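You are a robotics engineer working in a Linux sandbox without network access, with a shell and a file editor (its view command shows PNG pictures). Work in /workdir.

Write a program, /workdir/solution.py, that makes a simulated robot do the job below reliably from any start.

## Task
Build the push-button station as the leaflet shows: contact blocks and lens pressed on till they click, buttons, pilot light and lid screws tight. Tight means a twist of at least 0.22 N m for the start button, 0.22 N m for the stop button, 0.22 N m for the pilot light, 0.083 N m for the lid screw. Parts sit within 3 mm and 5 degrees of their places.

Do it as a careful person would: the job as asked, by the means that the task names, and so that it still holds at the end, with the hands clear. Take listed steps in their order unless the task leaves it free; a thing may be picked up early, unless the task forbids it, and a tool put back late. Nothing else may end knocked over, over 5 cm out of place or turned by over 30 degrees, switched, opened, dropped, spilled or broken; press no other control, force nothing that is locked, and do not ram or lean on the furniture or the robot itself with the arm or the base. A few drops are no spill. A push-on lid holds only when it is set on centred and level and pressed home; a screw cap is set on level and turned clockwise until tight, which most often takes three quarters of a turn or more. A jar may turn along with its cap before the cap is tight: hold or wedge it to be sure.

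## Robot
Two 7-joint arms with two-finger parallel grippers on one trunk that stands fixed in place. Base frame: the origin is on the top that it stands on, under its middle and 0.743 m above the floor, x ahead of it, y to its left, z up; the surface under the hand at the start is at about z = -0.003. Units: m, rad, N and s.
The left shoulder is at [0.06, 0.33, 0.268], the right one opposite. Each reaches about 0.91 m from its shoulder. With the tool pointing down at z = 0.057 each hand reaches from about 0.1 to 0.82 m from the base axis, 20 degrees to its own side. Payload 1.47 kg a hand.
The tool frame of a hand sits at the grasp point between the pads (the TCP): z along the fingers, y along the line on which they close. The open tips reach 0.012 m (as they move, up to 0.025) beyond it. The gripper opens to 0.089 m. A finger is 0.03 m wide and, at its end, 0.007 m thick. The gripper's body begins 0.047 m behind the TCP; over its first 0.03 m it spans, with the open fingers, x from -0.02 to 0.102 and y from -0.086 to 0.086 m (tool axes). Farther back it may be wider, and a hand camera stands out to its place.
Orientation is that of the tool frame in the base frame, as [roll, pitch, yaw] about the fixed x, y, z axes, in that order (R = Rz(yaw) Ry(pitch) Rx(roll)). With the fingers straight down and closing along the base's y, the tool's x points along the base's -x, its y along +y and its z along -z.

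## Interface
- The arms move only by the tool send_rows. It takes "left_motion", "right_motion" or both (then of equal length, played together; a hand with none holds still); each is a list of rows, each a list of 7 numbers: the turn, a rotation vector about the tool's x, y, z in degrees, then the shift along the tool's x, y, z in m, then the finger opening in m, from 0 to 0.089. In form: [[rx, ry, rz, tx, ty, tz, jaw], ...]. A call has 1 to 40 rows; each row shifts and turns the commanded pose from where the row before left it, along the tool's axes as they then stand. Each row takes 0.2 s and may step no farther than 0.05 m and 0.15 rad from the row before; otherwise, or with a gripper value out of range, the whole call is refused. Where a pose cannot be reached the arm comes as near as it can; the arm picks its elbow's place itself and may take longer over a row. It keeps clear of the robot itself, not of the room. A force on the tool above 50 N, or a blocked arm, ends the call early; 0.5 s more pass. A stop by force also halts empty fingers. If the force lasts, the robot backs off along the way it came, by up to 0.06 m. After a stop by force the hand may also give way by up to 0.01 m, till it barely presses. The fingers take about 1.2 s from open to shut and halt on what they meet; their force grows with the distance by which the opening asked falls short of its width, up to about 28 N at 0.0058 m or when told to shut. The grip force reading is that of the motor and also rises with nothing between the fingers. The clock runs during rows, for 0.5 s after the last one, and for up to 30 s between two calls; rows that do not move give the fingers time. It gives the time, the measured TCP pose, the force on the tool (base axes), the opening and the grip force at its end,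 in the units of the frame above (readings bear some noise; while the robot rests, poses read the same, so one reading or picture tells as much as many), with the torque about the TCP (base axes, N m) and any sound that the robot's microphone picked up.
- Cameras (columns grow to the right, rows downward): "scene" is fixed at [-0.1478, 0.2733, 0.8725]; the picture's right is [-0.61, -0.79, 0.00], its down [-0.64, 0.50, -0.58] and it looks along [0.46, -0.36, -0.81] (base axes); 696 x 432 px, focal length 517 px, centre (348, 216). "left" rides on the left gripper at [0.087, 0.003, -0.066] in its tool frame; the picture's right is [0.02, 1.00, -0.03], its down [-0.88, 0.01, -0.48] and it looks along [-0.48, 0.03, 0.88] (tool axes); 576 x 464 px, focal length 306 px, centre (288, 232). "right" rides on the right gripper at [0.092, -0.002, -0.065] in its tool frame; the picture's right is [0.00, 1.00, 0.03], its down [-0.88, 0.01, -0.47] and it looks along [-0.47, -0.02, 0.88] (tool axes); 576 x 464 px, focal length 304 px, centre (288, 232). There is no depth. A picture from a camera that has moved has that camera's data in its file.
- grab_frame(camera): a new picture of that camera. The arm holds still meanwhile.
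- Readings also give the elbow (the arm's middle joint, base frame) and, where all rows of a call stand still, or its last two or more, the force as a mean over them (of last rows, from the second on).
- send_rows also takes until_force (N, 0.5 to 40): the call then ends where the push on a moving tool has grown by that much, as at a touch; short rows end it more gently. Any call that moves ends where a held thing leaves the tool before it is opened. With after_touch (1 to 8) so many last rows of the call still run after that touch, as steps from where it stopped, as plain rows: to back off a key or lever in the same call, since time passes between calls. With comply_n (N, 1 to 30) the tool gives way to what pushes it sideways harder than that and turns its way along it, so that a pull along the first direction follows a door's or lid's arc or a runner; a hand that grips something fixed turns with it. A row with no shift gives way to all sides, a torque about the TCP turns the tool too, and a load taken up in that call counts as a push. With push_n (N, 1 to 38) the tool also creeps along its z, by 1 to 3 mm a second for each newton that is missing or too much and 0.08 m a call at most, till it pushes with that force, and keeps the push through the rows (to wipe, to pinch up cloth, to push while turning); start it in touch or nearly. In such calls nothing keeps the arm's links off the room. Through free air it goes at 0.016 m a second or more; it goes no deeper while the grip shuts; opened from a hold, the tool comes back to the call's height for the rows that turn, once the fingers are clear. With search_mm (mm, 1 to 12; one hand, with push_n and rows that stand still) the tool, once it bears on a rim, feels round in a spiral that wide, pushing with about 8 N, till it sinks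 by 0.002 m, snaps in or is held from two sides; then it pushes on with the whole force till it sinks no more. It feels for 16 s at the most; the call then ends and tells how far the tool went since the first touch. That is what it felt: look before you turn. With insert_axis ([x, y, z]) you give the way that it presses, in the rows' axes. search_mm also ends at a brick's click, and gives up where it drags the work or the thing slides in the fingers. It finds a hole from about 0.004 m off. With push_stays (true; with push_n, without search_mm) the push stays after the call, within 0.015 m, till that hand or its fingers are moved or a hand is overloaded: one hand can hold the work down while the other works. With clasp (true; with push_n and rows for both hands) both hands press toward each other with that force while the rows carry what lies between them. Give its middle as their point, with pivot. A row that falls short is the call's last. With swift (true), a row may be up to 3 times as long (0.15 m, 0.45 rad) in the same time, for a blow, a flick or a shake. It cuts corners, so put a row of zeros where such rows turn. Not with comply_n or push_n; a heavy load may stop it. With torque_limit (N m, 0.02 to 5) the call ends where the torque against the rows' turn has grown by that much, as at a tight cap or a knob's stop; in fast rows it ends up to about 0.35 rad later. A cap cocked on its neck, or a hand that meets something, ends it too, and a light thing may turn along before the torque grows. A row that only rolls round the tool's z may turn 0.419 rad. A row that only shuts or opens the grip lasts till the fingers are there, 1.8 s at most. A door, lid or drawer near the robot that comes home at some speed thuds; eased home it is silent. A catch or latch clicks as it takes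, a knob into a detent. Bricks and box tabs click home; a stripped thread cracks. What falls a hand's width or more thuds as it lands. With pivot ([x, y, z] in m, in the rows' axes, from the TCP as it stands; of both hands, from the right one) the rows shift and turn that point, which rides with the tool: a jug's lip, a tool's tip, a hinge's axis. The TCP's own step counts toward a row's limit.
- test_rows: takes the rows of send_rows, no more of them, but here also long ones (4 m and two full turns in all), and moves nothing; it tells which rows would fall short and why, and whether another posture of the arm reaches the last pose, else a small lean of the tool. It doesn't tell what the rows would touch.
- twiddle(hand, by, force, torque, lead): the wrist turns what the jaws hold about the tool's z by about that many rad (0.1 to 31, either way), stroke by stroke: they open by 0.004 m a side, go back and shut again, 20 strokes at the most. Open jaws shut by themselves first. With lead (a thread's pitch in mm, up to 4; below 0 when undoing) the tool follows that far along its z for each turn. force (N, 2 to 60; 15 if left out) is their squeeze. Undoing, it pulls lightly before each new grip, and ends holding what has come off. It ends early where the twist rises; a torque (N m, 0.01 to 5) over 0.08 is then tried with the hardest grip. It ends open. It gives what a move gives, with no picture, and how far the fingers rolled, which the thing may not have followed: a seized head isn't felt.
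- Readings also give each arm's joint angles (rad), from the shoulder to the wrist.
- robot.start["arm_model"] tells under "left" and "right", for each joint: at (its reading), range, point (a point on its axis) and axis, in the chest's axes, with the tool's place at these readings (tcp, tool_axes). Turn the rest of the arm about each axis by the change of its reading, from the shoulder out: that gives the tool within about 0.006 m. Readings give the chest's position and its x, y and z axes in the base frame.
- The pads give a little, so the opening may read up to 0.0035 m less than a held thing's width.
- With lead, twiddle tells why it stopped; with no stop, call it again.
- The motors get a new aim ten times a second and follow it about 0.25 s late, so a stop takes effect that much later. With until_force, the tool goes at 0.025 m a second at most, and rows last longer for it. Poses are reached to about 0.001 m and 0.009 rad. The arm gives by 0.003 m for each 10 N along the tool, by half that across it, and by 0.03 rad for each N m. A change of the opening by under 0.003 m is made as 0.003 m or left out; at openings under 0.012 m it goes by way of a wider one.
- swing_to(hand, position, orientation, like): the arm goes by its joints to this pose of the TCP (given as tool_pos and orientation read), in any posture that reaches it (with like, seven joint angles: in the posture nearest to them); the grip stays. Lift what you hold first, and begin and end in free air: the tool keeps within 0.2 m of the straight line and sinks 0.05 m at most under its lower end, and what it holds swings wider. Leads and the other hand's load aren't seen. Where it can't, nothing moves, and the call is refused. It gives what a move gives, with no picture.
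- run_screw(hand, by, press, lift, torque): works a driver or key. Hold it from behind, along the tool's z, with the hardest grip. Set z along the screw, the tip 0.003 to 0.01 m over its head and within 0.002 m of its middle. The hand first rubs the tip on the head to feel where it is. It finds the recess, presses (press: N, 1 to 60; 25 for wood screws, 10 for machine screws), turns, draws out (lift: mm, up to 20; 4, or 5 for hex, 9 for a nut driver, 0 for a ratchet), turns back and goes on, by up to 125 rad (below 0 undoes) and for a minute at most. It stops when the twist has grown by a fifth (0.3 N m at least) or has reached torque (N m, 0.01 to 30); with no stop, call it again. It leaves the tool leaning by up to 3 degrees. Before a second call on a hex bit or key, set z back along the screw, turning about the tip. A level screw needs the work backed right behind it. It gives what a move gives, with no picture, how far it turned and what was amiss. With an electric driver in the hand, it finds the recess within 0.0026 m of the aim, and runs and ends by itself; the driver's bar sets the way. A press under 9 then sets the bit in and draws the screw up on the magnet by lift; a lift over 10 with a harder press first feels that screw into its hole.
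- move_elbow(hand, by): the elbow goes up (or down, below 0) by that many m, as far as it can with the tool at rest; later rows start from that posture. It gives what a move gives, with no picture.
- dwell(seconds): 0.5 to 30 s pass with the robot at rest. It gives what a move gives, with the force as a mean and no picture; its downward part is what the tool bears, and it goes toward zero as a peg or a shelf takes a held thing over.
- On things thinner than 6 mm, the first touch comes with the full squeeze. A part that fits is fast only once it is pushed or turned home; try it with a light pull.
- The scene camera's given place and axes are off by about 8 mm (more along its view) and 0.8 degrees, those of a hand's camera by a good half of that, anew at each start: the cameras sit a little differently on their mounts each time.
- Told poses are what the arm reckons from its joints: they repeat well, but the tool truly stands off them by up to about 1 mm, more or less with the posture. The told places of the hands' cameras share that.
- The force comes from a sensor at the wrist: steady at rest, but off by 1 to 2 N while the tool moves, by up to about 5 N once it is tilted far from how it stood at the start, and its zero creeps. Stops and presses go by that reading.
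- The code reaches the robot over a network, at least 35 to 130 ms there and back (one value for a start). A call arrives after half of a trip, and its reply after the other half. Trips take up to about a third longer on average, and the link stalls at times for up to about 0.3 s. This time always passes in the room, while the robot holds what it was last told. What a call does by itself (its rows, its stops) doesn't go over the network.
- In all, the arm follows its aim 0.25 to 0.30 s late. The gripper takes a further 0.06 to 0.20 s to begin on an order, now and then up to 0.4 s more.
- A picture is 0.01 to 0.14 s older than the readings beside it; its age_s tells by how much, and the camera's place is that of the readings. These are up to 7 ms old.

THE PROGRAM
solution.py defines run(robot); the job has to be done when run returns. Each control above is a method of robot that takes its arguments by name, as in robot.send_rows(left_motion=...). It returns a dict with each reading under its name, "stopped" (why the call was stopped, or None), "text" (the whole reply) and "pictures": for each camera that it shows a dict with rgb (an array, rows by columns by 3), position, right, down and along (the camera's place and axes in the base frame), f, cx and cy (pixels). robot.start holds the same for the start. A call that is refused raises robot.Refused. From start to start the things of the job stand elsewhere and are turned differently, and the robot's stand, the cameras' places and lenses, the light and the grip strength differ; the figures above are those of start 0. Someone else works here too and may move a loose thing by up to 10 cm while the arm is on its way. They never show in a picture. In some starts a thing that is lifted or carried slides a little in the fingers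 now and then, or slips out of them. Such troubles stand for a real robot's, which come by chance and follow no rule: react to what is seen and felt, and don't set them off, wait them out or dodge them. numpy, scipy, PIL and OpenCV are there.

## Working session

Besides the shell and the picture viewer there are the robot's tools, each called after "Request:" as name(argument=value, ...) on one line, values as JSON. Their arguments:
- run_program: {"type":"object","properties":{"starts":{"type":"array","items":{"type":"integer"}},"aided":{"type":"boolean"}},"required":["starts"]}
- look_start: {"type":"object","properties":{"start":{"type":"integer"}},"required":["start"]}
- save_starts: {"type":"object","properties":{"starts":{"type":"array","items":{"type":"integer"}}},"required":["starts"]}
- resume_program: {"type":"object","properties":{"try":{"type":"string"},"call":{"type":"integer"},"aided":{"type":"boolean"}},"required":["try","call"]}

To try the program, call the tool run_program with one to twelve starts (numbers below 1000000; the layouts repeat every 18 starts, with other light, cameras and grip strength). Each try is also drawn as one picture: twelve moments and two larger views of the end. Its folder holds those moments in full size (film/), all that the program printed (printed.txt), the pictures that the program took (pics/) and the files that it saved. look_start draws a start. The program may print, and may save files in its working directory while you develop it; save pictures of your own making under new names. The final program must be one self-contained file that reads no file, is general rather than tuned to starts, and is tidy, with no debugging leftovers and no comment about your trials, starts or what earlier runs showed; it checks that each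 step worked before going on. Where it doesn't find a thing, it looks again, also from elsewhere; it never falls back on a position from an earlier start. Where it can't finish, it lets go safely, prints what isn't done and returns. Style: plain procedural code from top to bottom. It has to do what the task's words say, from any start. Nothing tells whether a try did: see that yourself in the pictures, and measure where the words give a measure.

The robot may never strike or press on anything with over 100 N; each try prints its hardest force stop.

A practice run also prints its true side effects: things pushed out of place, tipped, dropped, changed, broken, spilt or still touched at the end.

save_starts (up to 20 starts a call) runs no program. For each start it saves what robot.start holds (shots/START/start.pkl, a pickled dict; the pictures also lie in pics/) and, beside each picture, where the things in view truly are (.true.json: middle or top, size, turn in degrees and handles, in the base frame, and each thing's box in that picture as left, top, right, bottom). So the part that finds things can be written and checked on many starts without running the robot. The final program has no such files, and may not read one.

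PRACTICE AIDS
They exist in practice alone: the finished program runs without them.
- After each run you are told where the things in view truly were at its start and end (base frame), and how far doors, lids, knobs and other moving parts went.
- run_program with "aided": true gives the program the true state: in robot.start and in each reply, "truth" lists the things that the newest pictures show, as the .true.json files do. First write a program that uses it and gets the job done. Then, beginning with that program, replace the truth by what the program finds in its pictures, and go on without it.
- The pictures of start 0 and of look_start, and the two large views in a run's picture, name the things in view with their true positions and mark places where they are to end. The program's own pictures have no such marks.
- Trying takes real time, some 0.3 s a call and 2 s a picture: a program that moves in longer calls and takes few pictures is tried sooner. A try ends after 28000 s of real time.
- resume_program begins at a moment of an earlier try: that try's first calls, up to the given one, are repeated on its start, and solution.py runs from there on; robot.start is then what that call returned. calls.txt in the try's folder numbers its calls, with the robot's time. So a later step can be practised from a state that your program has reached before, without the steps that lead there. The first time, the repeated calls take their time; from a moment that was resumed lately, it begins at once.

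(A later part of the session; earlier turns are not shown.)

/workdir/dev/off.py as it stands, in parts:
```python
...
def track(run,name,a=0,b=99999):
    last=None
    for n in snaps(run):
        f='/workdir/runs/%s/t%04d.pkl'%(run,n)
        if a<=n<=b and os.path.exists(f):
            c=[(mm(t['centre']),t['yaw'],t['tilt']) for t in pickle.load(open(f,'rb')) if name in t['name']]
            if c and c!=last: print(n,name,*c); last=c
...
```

```bash
cd /workdir && export OMP_NUM_THREADS=1 OPENBLAS_NUM_THREADS=1 && python3 - <<'EOF'
exec(open('/workdir/dev/off.py').read())
track('056_start135','blanking',430,460); track('056_start126','green contact',168,185); track('056_start129','green contact',84,100); track('056_start141','green contact',120,135)
EOF
sed -n 1000,1090p runs/056_start141/log.txt | grep -v " 1 {}" | sed -E 's/ [0-9.]+\/[0-9]+ send_rows/ sr/; s/, /,/g' | cut -c1-185 | tail -52
```

```text
432 blanking ([217.0, 184.0, 4.0], 149.0, 0)
451 blanking ([135.0, 127.0, 4.0], 142.0, 0)
171 green contact ([375.0, -300.0, 3.0], 163.0, 90) ([292.0, 24.0, 19.0], 91.0, 0)
180 green contact ([405.0, -246.0, 3.0], 171.0, 90) ([292.0, 24.0, 19.0], 91.0, 0)
86 green contact ([71.0, 227.0, -3.0], 8.0, 90) ([289.0, 126.0, -3.0], -20.0, 90)
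98 green contact ([71.0, 227.0, -3.0], 8.0, 90) ([341.0, 186.0, -3.0], -19.0, 90)
122 green contact ([377.0, 272.0, 2.0], 22.0, 90) ([475.0, 200.0, 2.0], -154.0, 90)
131 green contact ([377.0, 272.0, 2.0], 22.0, 90) ([411.0, 125.0, 2.0], -158.0, 90)
728 sr l 26 {'torque_limit': 0.08} [240.6,98.9,86.7] F [0.2,-0.4,3.8] T [0.13,0.08,0.04] w 0.0304 g 28.3 q [1.31,-0.37,-0.45,2.84,-0.26,0.66,-2.42]
731 sr l 3 {} [239.8,99.7,147.0] F [0.4,-0.9,0.5] T [0.11,0.06,0.01] w 0.0372 g 0.0 q [1.31,-0.56,-0.41,2.76,-0.27,0.92,-2.39]
732 snap left 1587
   # over pilot button [-0.0,-0.8,0.1] seen
   # sits pilot button True 1 0.6
   # TRUE [('button box b',[232.0,47.0,23.0],76.0,0),('pilot light',[240.0,99.0,63.0],-148.0,0)]
CHECKPOINT 732
== tighten_button start button cpu 229
733 1322.1/1591 swing_to l 0 {'position': [0.256,0.142,0.11]} [256.5,142.0,109.8] F [0.3,-0.8,0.4] T [0.12,0.02,-0.03] w 0.0372 g 0.2 q [0.44,-0.55,-0.06,2.99,0.85,0.81,1.07]
735 snap left 1592
   # refit box [-0.9,-0.2,-0.2] -0.2 0.64
736 sr l 7 {'until_force': 8} [255.8,141.3,49.0] F [0.2,-0.8,0.4] T [0.11,0.01,-0.03] w 0.0764 g 0.1 q [0.56,-0.25,-0.1,2.97,1.17,0.63,0.74]
   # brace left [97.3,0.0,53.2] 1.42 13 cpu 1.0
738 1331.0/1604 swing_to r 0 {'position': [0.473,-0.385,0.245]} [472.8,-384.7,245.4] F [-0.4,0.2,0.2] T [-0.03,-0.06,-0.02] w 0.0572 g 0.0 q [-0.13,-0.19,0.0,2.19,0.0,1.14,-0.36]
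739 1333.3/1611 swing_to r 0 {'position': [0.215,-0.002,0.148]} [214.3,-1.7,148.0] F [-0.5,0.3,0.4] T [-0.04,-0.08,-0.01] w 0.0572 g 0.1 q [1.11,-0.25,0.03,2.54,0.0,0.84,-0.71]
741 snap right 1614
   # refit box [0.6,0.8,-0.1] 0.2 0.73
742 sr r 1 {'until_force': 7} [215.2,-2.0,128.4] F [-0.3,0.6,0.1] T [-0.09,-0.05,-0.01] w 0.0401 g 0.0 q [1.1,-0.21,0.02,2.57,0.01,0.77,-0.73]
   # over green plate [0.2,0.6,-0.1] seen
   # skew green plate 0.2 0.53 False true [0.0]
743 sr r 4 {'until_force': 7.0} [215.3,-1.3,90.9] F [-0.4,0.2,0.4] T [-0.04,-0.07,-0.01] w 0.0401 g 0.1 q [1.1,-0.11,0.03,2.61,0.01,0.64,-0.73]
744 sr r 3 {'until_force': 4.0} [215.4,-1.5,88.5] F [-0.8,-0.2,0.3] T [0.02,-0.12,-0.01] w 0.0401 g 0.0 q [1.1,-0.1,0.03,2.61,0.0,0.64,-0.72]
748 sr r 8 {'torque_limit': 0.08} [215.2,-1.3,88.3] F [-2.3,-3.0,8.0] T [-0.14,-0.06,0.02] w 0.0308 g 28.0 q [0.98,-0.1,0.15,2.61,0.03,0.64,0.74]
751 sr r 4 {} [215.4,-1.3,88.1] F [-0.2,0.1,0.5] T [0.0,-0.03,-0.02] w 0.0384 g 0.1 q [1.04,-0.1,0.09,2.61,0.01,0.64,-0.71]
754 sr r 8 {'torque_limit': 0.08} [215.4,-1.2,87.9] F [-2.7,-2.8,8.1] T [-0.09,0.04,0.01] w 0.0308 g 27.9 q [0.93,-0.1,0.2,2.61,0.04,0.63,0.76]
757 sr r 4 {} [215.6,-1.4,87.4] F [-0.6,0.4,0.2] T [-0.06,-0.1,-0.01] w 0.0384 g 0.2 q [1.0,-0.1,0.13,2.61,0.02,0.64,-0.71]
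760 sr r 8 {'torque_limit': 0.08} [215.4,-1.2,87.0] F [-1.8,-1.9,5.7] T [-0.14,-0.02,0.02] w 0.0304 g 27.8 q [1.02,-0.1,0.11,2.61,0.02,0.63,0.78]
763 sr r 4 {} [215.4,-1.2,86.9] F [-0.5,0.0,0.8] T [-0.01,-0.07,-0.01] w 0.0384 g 0.0 q [1.08,-0.1,0.05,2.61,0.01,0.63,-0.71]
766 sr r 8 {'torque_limit': 0.08} [215.4,-0.9,86.6] F [-2.5,-3.6,8.0] T [-0.07,-0.04,0.01] w 0.0308 g 27.5 q [0.97,-0.1,0.16,2.61,0.04,0.63,0.75]
769 sr r 4 {} [215.4,-1.5,86.2] F [-0.2,-0.1,0.3] T [0.03,-0.05,-0.02] w 0.0384 g 0.0 q [1.03,-0.1,0.1,2.61,0.01,0.63,-0.7]
772 sr r 8 {'torque_limit': 0.08} [215.4,-1.3,85.9] F [-1.3,-2.6,5.5] T [-0.08,-0.03,0.02] w 0.0308 g 27.5 q [0.92,-0.1,0.21,2.61,0.04,0.63,0.75]
775 sr r 4 {} [215.0,-1.4,85.7] F [-0.3,0.1,0.3] T [-0.01,-0.06,-0.02] w 0.0384 g 0.0 q [0.98,-0.1,0.15,2.61,0.02,0.63,-0.7]
778 sr r 8 {'torque_limit': 0.08} [215.2,-1.1,85.4] F [-1.4,-2.0,5.3] T [-0.06,0.01,0.02] w 0.0308 g 28.1 q [0.88,-0.1,0.26,2.61,0.05,0.63,0.76]
781 sr r 4 {} [215.7,-1.1,85.2] F [-0.3,0.0,0.3] T [0.0,-0.05,-0.01] w 0.0384 g 0.1 q [0.95,-0.09,0.19,2.61,0.03,0.63,-0.7]
784 sr r 8 {'torque_limit': 0.08} [216.1,-1.0,84.8] F [-0.1,-0.2,0.6] T [-0.17,-0.23,-0.15] w 0.0304 g 28.0 q [0.87,-0.09,0.26,2.61,0.05,0.63,0.36] stopped in row 8 (right hand): the to
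787 sr r 3 {} [214.9,-0.9,84.8] F [-0.5,0.4,0.4] T [-0.06,-0.09,-0.02] w 0.0384 g 0.1 q [0.92,-0.09,0.22,2.61,0.03,0.63,-0.7]
789 sr r 4 {} [214.4,-1.0,84.9] F [-1.3,0.4,0.6] T [0.0,0.23,-0.1] w 0.0308 g 28.2 q [0.92,-0.09,0.22,2.61,0.04,0.63,-0.65] stopped in row 4 (left hand): the force on the tool passed it
790 sr r 4 {} [214.4,-0.7,84.9] F [-2.8,-0.5,1.7] T [-0.07,0.25,0.26] w 0.0308 g 28.5 q [0.91,-0.09,0.22,2.61,0.04,0.63,-0.6]
791 sr r 4 {} [214.0,-0.8,84.8] F [-2.4,0.0,2.0] T [-0.08,0.27,0.42] w 0.0308 g 28.0 q [0.91,-0.1,0.23,2.61,0.05,0.63,-0.56]
   # wring 0.44
794 sr r 3 {} [214.6,-1.1,145.2] F [-0.4,0.4,0.3] T [-0.05,-0.08,-0.01] w 0.0384 g 0.0 q [0.91,-0.25,0.22,2.55,0.07,0.83,-0.58]
795 snap right 1795
   # refit box [-1.9,-0.1,0.1] -1.4 0.83
   # over green plate [0.1,-0.4,-0.1] seen
   # skew green plate 0.5 0.58 False true [0.0]
CHECKPOINT 795
== tighten_button pilot button cpu 231
796 1407.3/1805 swing_to r 0 {'position': [0.474,-0.38,0.245]} [473.7,-381.8,244.6] F [-0.3,-0.1,0.5] T [-0.01,-0.07,-0.02] w 0.0384 g 0.0 q [-0.24,-0.19,0.1,2.19,0.04,1.13,-0.3]
797 1409.4/1810 swing_to r 0 {'position': [0.136,-0.763,0.348]} [134.8,-764.0,348.4] F [-0.8,0.1,0.9] T [-0.02,-0.11,-0.02] w 0.0384 g 0.1 q [-1.36,-0.13,-0.03,1.84,-0.0,1.44,0.0]
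799 sr l 3 {} [256.3,141.7,109.4] F [0.4,-0.8,0.5] T [0.13,0.03,-0.06] w 0.0756 g 0.0 q [0.44,-0.54,-0.06,2.99,0.85,0.81,1.07]
800 1413.6/1813 swing_to l 0 {'position': [0.413,0.436,0.228]} [412.8,436.3,228.4] F [0.3,-0.7,0.4] T [0.11,0.05,0.0] w 0.0756 g 0.0 q [-0.46,-0.34,-0.04,2.41,0.42,1.12,0.54]
801 1415.5/1814 swing_to l 0 {'position': [0.136,0.763,0.348]} [134.6,763.5,348.6] F [0.2,-0.5,0.4] T [0.07,0.05,0.0] w 0.0756 g 0.0 q [-1.39,-0.13,-0.01,1.84,0.0,1.43,-0.01]
```

```bash
cd /workdir && grep -E "^ *(78[6-9]|79[0-1])[ :.]" runs/056_start141/calls.txt | cut -c1-300; grep -E "^14(2[4-9]|3[0-9]|4[0-7]) " runs/056_start129/log.txt | sed -E 's/ [0-9.]+\/[0-9]+ send_rows/ sr/; s/, /,/g; s/ q \[[^]]*\]//' | cut -c1-175; grep -c "passed its limit" runs/05[2-6]*/log.txt | grep -v ":0"
```

```text
786 1394.1 s send_rows
787 1395.3 s send_rows
788 1396.5 s send_rows
789 1397.7 s send_rows
790 1399.1 s send_rows
791 1400.5 s send_rows
1424 sr r 3 {} [212.7,101.9,68.1] F [-1.6,-0.7,-1.9] T [0.1,-0.23,0.01] w 0.0239 g 28.4
1425 sr r 2 {} [215.9,102.5,111.0] F [-1.7,-0.8,-2.0] T [0.12,-0.26,0.0] w 0.0239 g 27.9
1426 2611.2/5072 swing_to r 0 {'position': [0.299,0.034,0.135]} [299.3,33.4,135.5] F [-1.8,-0.2,-1.9] T [0.02,-0.27,0.0] w 0.0239 g 27.6
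1427 snap right 5073
1428 sr r 1 {} [299.3,33.0,118.0] F [-2.0,-0.6,-1.8] T [0.07,-0.29,0.01] w 0.0239 g 27.5
1429 sr r 2 {'until_force': 7.0} [299.3,33.8,102.5] F [-1.9,-0.5,-1.6] T [0.08,-0.27,0.0] w 0.0239 g 27.3
1430 sr r 9 {'until_force': 4.0} [298.9,33.7,94.5] F [-1.6,-0.6,-1.6] T [0.1,-0.23,0.01] w 0.0239 g 28.1
1431 sr r 5 {'push_n': 16} [300.5,36.1,93.8] F [-4.1,-5.0,15.2] T [-0.01,-0.16,0.01] w 0.0239 g 28.5
1432 sr r 5 {'push_n': 29} [301.4,37.1,90.3] F [-6.3,-8.6,29.8] T [-0.12,-0.07,0.01] w 0.0239 g 28.3
1433 sr r 16 {'push_n': 34} [301.8,38.0,90.3] F [-6.9,-8.7,33.3] T [-0.1,-0.03,0.0] w 0.0239 g 28.0
1434 sr r 16 {'push_n': 38} [302.3,38.7,90.1] F [-8.0,-9.8,38.8] T [-0.05,0.13,-0.05] w 0.0239 g 27.9 heard: snap
1435 sr r 6 {'push_n': 1.0} [299.4,35.2,90.9] F [-0.7,1.0,0.9] T [0.13,-0.26,0.01] w 0.0239 g 27.3 heard: pop
1436 sr r 1 {} [299.1,33.9,89.9] F [-0.4,0.5,0.5] T [0.09,-0.25,-0.02] w 0.03 g 0.1
1437 sr r 3 {} [298.7,32.9,149.1] F [-1.9,-0.7,-2.0] T [0.08,-0.26,0.0] w 0.03 g 0.0
1438 snap right 5122
1439 sr r 1 {} [297.0,34.8,168.5] F [-1.9,-0.6,-2.0] T [0.09,-0.27,0.01] w 0.03 g 0.0
1440 sr r 1 {} [297.2,34.8,168.7] F [-1.6,-0.5,-1.6] T [0.07,-0.23,0.01] w 0.0 g 21.8
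1441 snap right 5124
1442 sr r 1 {'until_force': 7} [297.3,34.9,148.4] F [-1.8,-0.5,-1.6] T [0.06,-0.25,0.01] w 0.0 g 20.8
1443 sr r 4 {'until_force': 7.0} [297.6,34.5,111.5] F [-1.8,-0.4,-1.5] T [0.07,-0.26,0.01] w 0.0 g 21.7
1444 sr r 11 {'until_force': 4.0} [297.8,35.6,105.8] F [-1.9,-0.4,-1.1] T [0.04,-0.27,0.01] w 0.0 g 22.3 stopped in row 9 (right hand): TOUCH
1445 sr r 5 {'push_n': 16} [299.1,37.1,105.2] F [-4.7,-5.5,16.8] T [-0.08,-0.18,0.01] w 0.0 g 22.1
1446 sr r 5 {'push_n': 29} [300.2,38.8,104.2] F [-6.2,-8.2,29.7] T [-0.23,-0.08,0.01] w 0.0 g 21.3 heard: snap
1447 sr r 6 {'push_n': 1.0} [298.3,36.8,104.5] F [-1.2,1.0,1.0] T [0.11,-0.26,0.01] w 0.0 g 21.4
runs/056_start141/log.txt:1
```

```bash
cd /workdir && cat mk.sh && wc -l src/*.py && diff -r src old/src_c18a; ls
```

```text
#!/bin/bash
cd /workdir; cat src/p[1-9]*.py dev/hooks_log.py dev/hooks_task.py "$@" > solution.py; python -m pyflakes solution.py 2>/dev/null | head; python -c "import ast;ast.parse(open('solution.py').read())"
   225 src/p1_geom.py
   109 src/p2_parts.py
   270 src/p3_vision.py
   417 src/p4_motion.py
   527 src/p5_survey.py
   422 src/p6_handle.py
   662 src/p7_task.py
  2632 total
dev
dry.sh
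lg.sh
lj.sh
ll.sh
lq.sh
mk.sh
mon.sh
old
pics
runs
sb.sh
shots
solution.py
src
start0
v
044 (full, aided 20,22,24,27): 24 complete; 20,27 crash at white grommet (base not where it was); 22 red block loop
## context 11
grommets: taps instead of search_mm; refit has rivals (tracked for station); lose() replaces forget(); drive = find_recess + quarter_turns. dev/t30.py (station refit), t35.py (small refit)
```

```bash
cd /workdir && cat src/p1_geom.py src/p2_parts.py
```

```text
"""Builds the push-button station of the leaflet with two arms and their hand cameras."""
import itertools

import cv2
import numpy as np
from scipy.spatial.transform import Rotation

MM = 0.001
EX, EY, EZ = np.eye(3)
HANDS = ("left", "right")
COLOURS = ("table", "red", "green", "blue", "white", "black", "yellow", "amber", "wood", "metal", "bright", "any")
HUES = {"red": (-35, 25, 0.4), "amber": (-80, -36, 0.45), "yellow": (-100, -66, 0.5), "green": (-175, -115, 0.35),
        "blue": (90, 150, 0.3), "wood": (-90, -20, 0.25)}
OPEN = 0.089
CELL, MAP_CORNER, MAP_SIZE = 0.002, np.array([-0.15, -0.9]), (640, 900)
LAYERS = np.r_[0:0.06:0.005, 0.06:0.32:0.015]
ON_TABLE = (0.01, 0.01, 0.0003, 0.003, 0.003, 0.3)
LOOSE = (0.01, 0.01, 0.01, 0.2, 0.2, 0.3)

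# The leaflet's steps: each part with its seat in the base's frame, in mm. The two end blocks come
# first: beside the posts they are held across, and then a neighbour would be in the fingers' way.
STEPS = ([(f"{colour} block", x, 4, 3.6)
          for colour, x in (("green", -65), ("blue", 65), ("green", -39), ("red", -13), ("red", 13), ("white", 39))],
         [("black grommet", -98.5, -9, 7), ("white grommet", 98.5, -9, 7)],
         [("lid", 0, 0, 24.1)],
         [("green plate", -52, 4, 58), ("red plate", 0, 4, 58), ("white plate", 52, 4, 58)],
         [("start button", -52, 4, 48.7), ("pilot button", 52, 4, 48.7)],
         [("stop button", 0, 4, 48.7)],
         [("screw", -90, 19, 44), ("screw", 90, 19, 44)],
         [("lens", 52, 4, 73.9)])
# Per family, in mm over the seat: where a part first meets the station, where it rests once it is in, and
# the highest rest that still counts as in; then how far up the part the fingertips stay, and its symmetry.
FITS = {"block": (7.4, 3.5, 5.6, 24, 180), "grommet": (17, 0, 2.5, 11, 180), "lid": (31, 0, 2.3, 10, 360),
        "plate": (2.5, 0, 1.5, 0.9, 360), "button": (13.3, 5.3, 8.5, 16, 30), "screw": (14, 10.5, 11.5, 7, 15),
        "lens": (8, 4, 6, 2, 30)}
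S = {}


def need(condition, complaint):
    if not condition:
        raise RuntimeError(complaint)


# ---------------------------------------------------------------- geometry

def unit(v):
    v = np.asarray(v, float)
    return v / (np.linalg.norm(v, axis=-1, keepdims=True) + 1e-12)


def norm(v):
    return np.linalg.norm(v, axis=-1)


def vec(x, y, z):
    return np.array([x, y, z], float)


def spin(vector):
    return Rotation.from_rotvec(vector).as_matrix()


def turn(axis, degrees):
    return spin(unit(axis) * np.radians(degrees))


def rotvec(R):
    return Rotation.from_matrix(R).as_rotvec()


def angle_between(a, b):
    return np.degrees(np.arccos(np.clip(unit(a) @ unit(b), -1, 1)))


def heading(v):
    return np.degrees(np.arctan2(v[1], v[0]))


def pointing_down(azimuth, lean=0.0):
    """Tool axes with the camera's side toward the azimuth; a positive lean raises the camera."""
    return turn(EZ, azimuth) @ np.diag([1.0, -1.0, -1.0]) @ turn(EY, lean)


def spiral(k):
    """The k-th of a row of level offsets that spreads evenly from the middle."""
    return turn(EZ, 137.5 * k)[:2, 0] * np.sqrt(k)


def lattice(axes, spans, step):
    ticks = [np.arange(-(span // step), span // step + 1) * step for span in spans]
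    return np.stack(np.meshgrid(*ticks), -1).reshape(-1, len(spans)) @ np.array(axes)


# ---------------------------------------------------------------- shapes, in mm
# A piece has convex solids (planes), edge samples and skin samples. An edge sample holds its
# point, its tangent, the normals of the two faces that meet there and a flag for edges seen
# only as an outline. A skin sample holds its point, its normal and its colour.

def edge_line(a, b, n1, n2, smooth=0, gap=1.5):
    a, b = np.asarray(a, float), np.asarray(b, float)
    count = int(np.clip(round(norm(b - a) / gap), 2, 50))
    at = (np.arange(count)[:, None] + 0.5) / count
    return np.hstack([a + at * (b - a), np.tile(np.r_[unit(b - a), n1, n2, smooth], (count, 1))])


def spread(low, high, gap=3.5):
    count = int(np.ceil(abs(high - low) / gap))
    return low + (high - low) * (np.arange(count) + 0.5) / max(count, 1)


def box(x0, x1, y0, y1, z0, z1, colour="any", fillet=0.0):
    ends = np.array([sorted((x0, x1)), sorted((y0, y1)), sorted((z0, z1))], float)
    axes = np.eye(3)
    planes = [np.r_[axes[i] * (2 * k - 1), ends[i, k] * (2 * k - 1) - 0.3 * fillet] for i in range(3) for k in (0, 1)]
    edges, skin = [], []
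    for i in range(3):
        j, k = (i + 1) % 3, (i + 2) % 3
        face = np.stack(np.meshgrid(spread(*ends[j]), spread(*ends[k])), -1).reshape(-1, 2) @ axes[[j, k]]
        for u in (0, 1):
            tail = np.r_[axes[i] * (2 * u - 1), COLOURS.index(colour)]
            skin.append(np.c_[face + axes[i] * ends[i, u], np.tile(tail, (len(face), 1))])
        for u, v in ((0, 0), (0, 1), (1, 0), (1, 1)):
            n1, n2 = axes[j] * (2 * u - 1), axes[k] * (2 * v - 1)
            corner = axes[j] * ends[j, u] + axes[k] * ends[k, v] - fillet * (n1 + n2)
            a, b = corner + axes[i] * (ends[i, 0] + fillet), corner + axes[i] * (ends[i, 1] - fillet)
            fan = [n1 * np.cos(w) + n2 * np.sin(w) for w in np.linspace(0, np.pi / 2, 4 if fillet else 2)]
            for m1, m2 in zip(fan, fan[1:]):
                edges.append(edge_line(a + fillet * unit(m1 + m2), b + fillet * unit(m1 + m2), m1, m2, fillet > 0))
    return [np.array(planes)], np.vstack(edges), np.vstack(skin)


def ring(radius, centre, normal=EZ):
    """A circle drawn on a flat face, such as the rim of a hole."""
    u = unit(np.cross(normal, EY if abs(normal[1]) < 0.5 else EX))
    v = np.cross(normal, u)
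    a = np.linspace(0, 2 * np.pi, 16 if radius < 5 else 48, endpoint=False)[:, None]
    out, along = np.cos(a) * u + np.sin(a) * v, np.cos(a) * v - np.sin(a) * u
    edges = np.hstack([centre + radius * out, along, np.tile(np.r_[normal, normal, 0], (len(a), 1))])
    return [], edges, np.zeros((0, 7))


def lathe(profile, colour="any", x=0.0, y=0.0, square=0.0, oval=0.0):
    """A turned body; the profile lists (radius, height) from the foot's rim to the top's rim."""
    path = np.array([(0, profile[0][1])] + list(profile) + [(0, profile[-1][1])], float)
    step = np.diff(path, axis=0)
    slope = unit(np.c_[step[:, 1], -step[:, 0]])
    count = 24 if path[:, 0].max() < 5 else 48
    a = np.linspace(0, 2 * np.pi, count, endpoint=False)
    out = np.c_[np.cos(a), np.sin(a), 0 * a] * (1 - square * np.cos(4 * a) + oval * np.cos(2 * a))[:, None]
    centre, along = vec(x, y, 0), unit(np.roll(out, -1, axis=0) - np.roll(out, 1, axis=0))
    normals = [np.cross(along, EZ) * n[0] + EZ * n[1] for n in slope]
    solids, edges, skin = [], [], []
    for i, n in enumerate(normals):
        for share in spread(0, 1, 3 / norm(step[i])):
            r, z = path[i] + share * step[i]
            skin.append(np.c_[centre + out * r + EZ * z, n, 0 * a + COLOURS.index(colour)][::2 if r > 6 else 4])
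        foot, top = (centre + out * r + EZ * z for r, z in path[i:i + 2])
        if i > 0:
            edges.append(np.c_[foot, along, normals[i - 1], n, 0 * a + (slope[i - 1] @ slope[i] > 0.75)])
        if step[i, 1] > 0:
            n1, n2 = (unit(n + np.roll(n, k, axis=0)) for k in (1, -1))
            edges += [edge_line(foot[k], top[k], n1[k], n2[k], 1) for k in range(count)]
            sides = np.c_[n, np.sum(n * foot, 1) - 0.02 * path[i, 0]][::count // 12]
            solids.append(np.vstack([sides, np.r_[EZ, path[i + 1, 1]], np.r_[-EZ, -path[i, 1]]]))
    return solids, np.vstack(edges), np.vstack(skin)


def moved(piece, shift):
    solids, edges, skin = piece
    return ([np.c_[solid[:, :3], solid[:, 3] + solid[:, :3] @ shift] for solid in solids],
            *(np.c_[rows[:, :3] + shift, rows[:, 3:]] for rows in (edges, skin)))


def join(pieces, spots=()):
    """Joins pieces into a shape in metres; spots of (centre, radius, colour) repaint its skin."""
    solids = [solid for piece in pieces for solid in piece[0]]
    edges, skin = (np.vstack([piece[k] for piece in pieces]) for k in (1, 2))
    shape = {"planes": np.vstack(solids) * [1, 1, 1, MM], "first": np.cumsum([0] + [len(s) for s in solids[:-1]])}
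    for a, b in ((6, 9), (9, 6)):
        edges = edges[~inside(shape, (edges[:, :3] + 0.1 * edges[:, a:a + 3] - 0.02 * edges[:, b:b + 3]) * MM)]
    skin = skin[~inside(shape, (skin[:, :3] + 0.5 * skin[:, 3:6]) * MM)]
    for centre, radius, colour in spots:
        skin[norm(skin[:, :3] - centre) < radius, 6] = COLOURS.index(colour)
    shape.update(P=edges[:, :3] * MM, T=edges[:, 3:6], A=edges[:, 6:9], B=edges[:, 9:12], smooth=edges[:, 12] > 0,
                 skin=skin[:, :3] * MM, normal=skin[:, 3:6], colour=skin[:, 6].astype(int), piece=(solids, edges, skin))
    points = np.vstack([shape["P"], shape["skin"]])
    shape["cloud"] = points[np.unique(np.round(points / (1.5 * MM)), axis=0, return_index=True)[1]]
    shape["outline"] = np.vstack([points[::len(points) // 30], points[(points @ lattice(np.eye(3), [1] * 3, 1).T).argmax(0)]])
    shape["middle"] = (points.min(0) + points.max(0)) / 2
    return shape


def inside(shape, points, margin=0.0):
    height = points @ shape["planes"][:, :3].T - shape["planes"][:, 3]
    return (np.maximum.reduceat(height, shape["first"], axis=1) < margin).any(1)


def hidden(shape, points, eye, margin=-0.15 * MM):
    """Which points the shape hides from the eye; all in the shape's frame."""
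    normals = shape["planes"][:, :3].T
    room = shape["planes"][:, 3] + margin - points @ normals
    rate = (eye - points) @ normals
    rate[np.abs(rate) < 1e-9] = 1e-9
    t = room / rate
    enter = np.maximum.reduceat(np.where(rate < 0, t, 0), shape["first"], axis=1)
    leave = np.minimum.reduceat(np.where(rate > 0, t, 1), shape["first"], axis=1)
    return (leave > np.maximum(enter, 0)).any(1)


def to_world(body, points):
    return points * body.get("scale", S["scale"]) @ body["R"].T + body["t"]


def to_body(body, points):
    return (points - body["t"]) @ body["R"] / body.get("scale", S["scale"])


def middle(body):
    return to_world(body, body["shape"]["middle"])


def turned(body, R):
    """A copy of the body, turned about its middle."""
    return {**body, "R": R @ body["R"], "t": middle(body) + R @ (body["t"] - middle(body))}


# ---------------------------------------------------------------- the kit at scale 1
# Each part stands upright on its origin; +y is the back of the station.

def base_shape():
    pieces = [box(-100, 100, -29, 29, 0.5, 3.6, "black"), box(-100, 100, -29, -26.1, 3.6, 24, "black"),
              box(-100, 100, 26.1, 29, 3.6, 24, "black")]
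    for k in (-1, 1):
        ends = (k * 100, k * 97.1)
        pieces += [box(*ends, -26.1, -18.2, 3.6, 24, "black"), box(*ends, 0.2, 26.1, 3.6, 24, "black"),
                   box(*ends, -18.2, 0.2, 3.6, 8, "black"), box(k * 84, k * 96, 13, 25, 3.6, 55, "black"),
                   ring(2, vec(k * 90, 19, 55)), box(k * 77.2, k * 87.1, -25.35, -23.2, 3.6, 28, "black")]
        pieces += [lathe([(1.4, 3.6), (1.4, 11)], "black", 26 * i - 65, 4 + k * 11) for i in range(6)]
    return join(pieces)


def lid_shape(foot=0.0, below=()):
    top = foot + 33.9
    pieces = [box(-100, 100, -29.1, 29.1, foot, top, "yellow", 2), *below] + [ring(2.5, vec(x, 19, top)) for x in (-90, 90)]
    for x in (-52, 0, 52):
        pieces += [lathe([(12.9, top), (12.9, top + 2.5)], "yellow", x, 4), ring(10.9, vec(x, 4, top + 2.5))]
    holes = [(vec(x, 4, top + 2.5), 11.5, "any") for x in (-52, 0, 52)]
    return join(pieces, holes + [(vec(x, -29, foot + 17), 12, "any") for x in range(-50, 51, 10)])


def block_shape(colour):
    pieces = [box(-5.7, 5.7, -17.9, 17.9, 0, 33, colour), box(-2.8, 2.8, -2.8, 2.8, 33, 37, "black")]
    spots = []
    for k in (-1, 1):
        pieces += [ring(2, vec(0, k * 11, 0), -EZ), ring(3.2, vec(0, k * 11.6, 33))]
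        spots += [(vec(0, k * 11, 0), 3, "any"), (vec(0, k * 11.6, 33), 4.5, "any"), (vec(0, k * 19.5, 25), 6, "any")]
    return join(pieces, spots)


def grommet_shape(colour):
    return join([box(k * 2.05, k * 6.85, -11.75, 11.75, 0, 17.3, colour, 0.4) for k in (1, -1)]
                + [box(-2.05, 2.05, -8.7, 8.7, 1, 17)])


def plate_shape(colour):
    bars = [box(*sides, 0, 4)[0][0] for sides in ((-18, -12, -12, 12), (12, 18, -12, 12), (-18, 18, 12, 16.8), (-18, 18, -31.2, -12))]
    return join([(bars, *box(-18, 18, -31.2, 16.8, 0, 4, colour)[1:]), ring(13.1, 4 * EZ)],
                [(4 * EZ, 14, "any"), (4 * EZ, 9, "table")] + [(vec(x, -24, 4), 5.5, "any") for x in range(-12, 13, 4)])


def button_shape(collar, *head):
    return join([lathe([(10.4, 0), (10.4, 13.9)], "black"), lathe([(15.4, 13.9), (15.4, 25.2)], collar), *head])


def driver_shape():
    handle = [([(7.2, 99.8), (12.5, 106.5), (12.7, 110.6), (12.3, 126)], "red"),
              ([(12.3, 126), (15.6, 143.4), (16.3, 161.8), (16.3, 187.4)], "black"),
              ([(16.3, 187.4), (16, 196.6), (12.7, 201.7), (7.2, 204), (0.5, 205)], "red")]
    return join([lathe([(0.6, 0), (3, 6), (3, 99.8)])] + [lathe(*piece, square=0.04, oval=0.03) for piece in handle])


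def kit_shapes():
    shapes = {"base": base_shape(), "lid": lid_shape(), "driver": driver_shape(),
              "box": lid_shape(24.1, [box(-100, 100, -29, 29, 0.5, 24, "black")]),
              "start button": button_shape("metal", lathe([(11.9, 25.2), (11.9, 30.1), (9.5, 31.8)], "green")),
              "pilot button": button_shape("black", lathe([(8, 25.2), (8, 32), (7.5, 33)], "white")),
              "stop button": button_shape("metal", lathe([(12, 25.2), (12, 31.8)], "black"),
                                          lathe([(19, 31.8), (19, 40.8), (13.6, 45.1), (1, 47.6)], "red")),
              "lens": join([lathe([(12, 0), (12, 11), (9.1, 13.2), (1, 15)], "amber")]),
              "screw": join([lathe([(1.5, 0), (2.2, 1), (2.2, 14)], "metal"),
                             lathe([(4.6, 14), (4.6, 16.6), (3, 17.6)], "metal")])}
    shapes.update({f"{colour} block": block_shape(colour) for colour in ("green", "red", "white", "blue")})
    shapes.update({f"{colour} plate": plate_shape(colour) for colour in ("green", "red", "white")})
    shapes.update({f"{colour} grommet": grommet_shape(colour) for colour in ("black", "white")})
    return shapes


def grip_faces(kind, up):
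    """Where the pads may bear: the closing axis, the width, and the face's half length, foot and top."""
    flats = {"base": [(EY, 58, 30, 2, 24)], "lid": [(EY, 58.2, 30, 2, 32)],
             "block": [(EX, 11.4, 17.9, 0, 33), (EY, 35.8, 5.7, 0, 33)],
             "grommet": [(EX, 14, 11, 1, 17), (EY, 23.8, 6, 1, 17)], "plate": [(EX, 36, 20, 0, 4), (EY, 48, 17, 0, 4)]}
    rounds = {"stop button": (38, 2, 31.8, 40.8), "button": (30.8, 2, 13.9, 25.2), "lens": (24, 2, 0, 11),
              "screw": (9.3, 1.5, 14, 16.6), "driver": (32.5, 4, 146, 190)}
    if family(kind) in flats:
        return flats[family(kind)]
    axes = [turn(EZ, k)[:, 0] for k in range(0, 180, 15)] if abs(up[2]) > 0.9 else [unit(np.cross(EZ, up))]
    return [(axis, *(rounds.get(kind) or rounds[family(kind)])) for axis in axes]


def is_round(kind):
    return family(kind) in ("button", "lens", "screw", "driver")


def resting_ways(kind):
    """The turns from upright in which a part can lie on the table, the likeliest first."""
    flat, side, over = turn(EY, 90), turn(EX, 90), turn(EY, 180)
    ways = {"block": [flat, np.eye(3), side, over], "screw": [turn(EY, 80)], "stop button": [turn(EY, 80), np.eye(3), over],
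            "button": [np.eye(3), flat, over], "grommet": [np.eye(3), flat, side], "lens": [np.eye(3), flat, over],
            "plate": [np.eye(3), side, side.T, flat, over], "driver": [flat]}
    return ways.get(kind) or ways.get(family(kind), [np.eye(3)])


def family(kind):
    return kind.split()[-1]


def resting(kind, R, place):
    """A body of this kind with these axes that lies on the table with its middle over the place."""
    body = {"kind": kind, "shape": S["shapes"][kind], "R": R, "t": np.zeros(3)}
    foot = 0 if R[2, 2] > 0.999 else to_world(body, body["shape"]["cloud"])[:, 2].min()
    body["t"] = vec(*(place[:2] - middle(body)[:2]), S["table"] - foot)
    return body
```

```bash
cd /workdir && cat dev/hooks_log.py dev/hooks_task.py dev/full.py
```

```text
import pickle, time
_LOG=globals().get('_LOG') or open('log.txt','w')
def log(*a): _LOG.write(' '.join(map(str,a))+'\n'); _LOG.flush()
_T0=time.time(); _command=command; _N=[0]
def command(control, **kw):
    t=time.time(); _N[0]+=1
    try: r=_command(control, **kw)
    except S['robot'].Refused as e:
        _N[0]-=1; log('-',control,'REFUSED',str(e)[:40],mm(kw.get('position',0)),np.round(kw.get('like',0),2).tolist()); raise
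    except RuntimeError as e:
        r=S['last']; log(_N[0],control,'LOST',r['stopped'],r.get('heard'),[(mm(r[h+'_tool_pos']),r[h+'_width']) for h in HANDS]); raise
    h=kw.get('hand') or ('left' if 'left_motion' in kw else 'right')
    opt={k:(np.round(v,3).tolist() if not isinstance(v,str) else v) for k,v in kw.items() if 'motion' not in k and k not in('hand','like','orientation')}
    extra=[l for l in r['text'].split('\n') if not l.startswith(('clock','left_','right_','chest','left joints allow','right joints allow','stops so far'))]
    extra=[l.replace('the force on the tool changed by as much as was asked','TOUCH').replace("; the commanded pose now lies on the row's line, as far along as the tool got",'') for l in extra]
    log(_N[0],'%.1f/%.0f'%(r['clock'],time.time()-_T0),control,h[0],len(kw.get(h+'_motion',[])),opt,np.round(np.array(r[h+'_tool_pos'])*1000,1).tolist(),'F',r[h+'_force'],'T',r[h+'_wrist_torque'],'w',r[h+'_width'],'g',r[h+'_grasp_force'],'q',np.round(r[h+'_joint angles'],2).tolist(),*extra)
    return r
_snap=snap
class _Cam:
    def __init__(s,r): s.r=r
    def grab_frame(s,camera):
        _N[0]+=1; r=s.r.grab_frame(camera=camera)
        if 'truth' in r: pickle.dump(r['truth'],open('t%04d.pkl'%_N[0],'wb')); _TR[:]=r['truth']
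        pickle.dump((r['pictures'][camera],camera,tool(camera),float(reading(camera,'width'))),open('v%04d.pkl'%_N[0],'wb')); log(_N[0],'snap',camera,'%.0f'%(time.time()-_T0))
        return r
def snap(hand):
    r=S['robot']; S['robot']=_Cam(r)
    try: return _snap(hand)
    finally: S['robot']=r

import sys as _sys
class _P(pickle.Pickler):
    def persistent_id(self,o):
        if isinstance(o,dict):
            for k,v in S['shapes'].items():
                if v is o: return k
class _U(pickle.Unpickler):
    def persistent_load(self,k): return S['shapes'][k]
def checkpoint(name):
    import gzip
    d={k:v for k,v in S.items() if k not in ('robot','shapes','last')}
    d['N']=_N[0]; d['last']={k:v for k,v in S['last'].items() if k!='pictures'}
    with gzip.open('ck_%s.gz'%name,'wb',1) as f: _P(f).dump(d)
    log('CHECKPOINT',_N[0])
def restore(robot,path):
    import gzip
    S['shapes']=S.get('shapes') or kit_shapes(); d=_U(gzip.open(path,'rb')).load(); _N[0]=d.pop('N'); S.pop('stand',None); S.update(d); S['robot']=robot; S['aim']={}
    if robot: S['last']={**S['last'],**robot.start}
def mm(v): return np.round(np.asarray(v)*1000,1).tolist()
def show_parts():
    log('scale',S['scale'],'table',S['table'],'wall',heading(S['wall'][0]),S['wall'][1],{h:mm(S['mount'][h]) for h in HANDS})
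    for p in S['parts']: log(' ',p['kind'],None if p['t'] is None else (mm(middle(p)),round(heading(p['R'][:,1])-90),round(angle_between(p['R'][:,2],EZ)),round(p.get('mark',0),2)))
def note(*a): log('   #',*a)
_TR=[]
def truth(name): return [(t['centre'],t['yaw'],t['tilt']) for t in _TR if name in t['name']]

def _wrap(name,before=None,after=None):
    f=globals()[name]
    def g(*a,**k):
        st=before(*a,**k) if before else None; t=time.process_time()
        r=f(*a,**k)
        if after: after(r,st,time.process_time()-t,*a,**k)
        return r
    g.__name__=name; globals()[name]=g
def _deg(R): return np.degrees(rotvec(R)).round(1).tolist()
_print=print
def print(*a): _print('[%d]'%_N[0],*a); log('!!',*a)
_wrap('convincing',after=lambda r,st,t,fit: r or note('UNCONVINCING',fit['kind'],round(fit['mark'],2)))
_wrap('refit',lambda p,v:dict(p),lambda r,st,t,p,v:note('refit',p['kind'],mm(p['t']-st['t']),_deg(p['R']@st['R'].T)[2],round(p['mark'],2)))
_wrap('fit_in_hand',lambda h,p,v:dict(p),lambda r,st,t,h,p,v:note('inhand',p['kind'],mm((middle(p)-middle(st))@tool(h)[1]),_deg(p['in hand'][1]@st['in hand'][1].T),round(judge(p,[v]),2)))
_wrap('next_carry',after=lambda r,st,t,p,*a:note('plancpu %.1f'%t))
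_wrap('take',lambda p,pl,*a:note('take',p['kind'],round(pl[0],2),*([pl[1],mm(middle(p)),'grip',mm(pl[2]['p']),'w',mm(pl[2]['width']),'lean',round(angle_between(grip_pose(p,pl[2])[1][:,2],-EZ)),round(angle_between(grip_pose(pl[3],pl[2])[1][:,2],-EZ)),'to',pl[3].get('yaw',mm(pl[3]['t']))] if pl[1] else [])))
_wrap('over_seat',after=lambda r,st,t,p,b=None:note('over',p['kind'],r.round(1).tolist(),'seen' if b else ''))
def _sw(r,st,t,p,v): note('sits',p['kind'],bool(r),len(v),round(judge(refine(seat_pose(p,0 if p['kind']!='screw' else 4),v,(2*MM,2*MM,MM,.02,.02,.03),in_sight_of(p)),v,in_sight_of(p)),2))
_wrap('sits_well',after=_sw)
_wrap('inspect',after=lambda r,st,t,k,pl,*a:r and note('inspect',k,mm(pl),round(r['mark'],2),*([mm(middle(r)),r['R'][2].round(2).tolist()] if 't' in r else []),'cpu %.1f'%t))
_wrap('brace',after=lambda r,st,t,j,*a:note('brace',S['brace']['hand'],mm(S['brace']['p']),round(S['brace']['cost'],2),r,'cpu %.1f'%t))
_wrap('wring',after=lambda r,st,t,*a:note('wring',round(r,3)))
_wrap('survey',after=lambda *a:(show_parts(),pickle.dump(S['robot'].start,open('start.pkl','wb'))))
def _att(action,*a):
    if action.__name__!='calibrate': checkpoint(str(_N[0]))
    log('==',action.__name__,a[0]['kind'] if a and isinstance(a[0],dict) else '','cpu %.0f'%time.process_time())
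_wrap('attempt',_att)

def _guard(f):
    def g(robot):
        try: f(robot)
        except Exception:
            import traceback; log(traceback.format_exc()); _print('CRASH')
    return g
run=_guard(run)
class _Abort(Exception): pass
_LIM={'set':6,'time':4500}; _SB=[0]
def _chk(*a):
    if time.time()-_T0>_LIM['time']: raise _Abort('time')
    if _SB[0]>=_LIM['set']: raise _Abort('setbacks')
def _cnt(r,*a): _SB[0]+=(not r)
_wrap('attempt',_chk,_cnt); _wrap('snap',lambda *a: time.time()-_T0>_LIM['time']+200 and _chk())
def _tb(r,st,t,h,p):
    note('TRUE',[(x['name'][:12],mm(x['centre']),x['yaw'],x['tilt']) for x in _TR if 'box base' in x['name'] or norm(np.array(x['centre'])-middle(p))<0.008])
_wrap('confirm_seat',after=_tb)
def _sk(r,st,t,p,v):
    y=[(x['yaw']-b['yaw']+180)%360-180 for x in _TR for b in _TR if p['kind'].split()[0]+' legend' in x['name'] and 'box lid' in b['name']]
    note('skew',p['kind'],round(float(r['skew']),1),round(r['mark'],2),'riding' in r,'true',y)
_wrap('plate_as_seen',after=_sk)
_LIM.update(set=16,time=8000)
```

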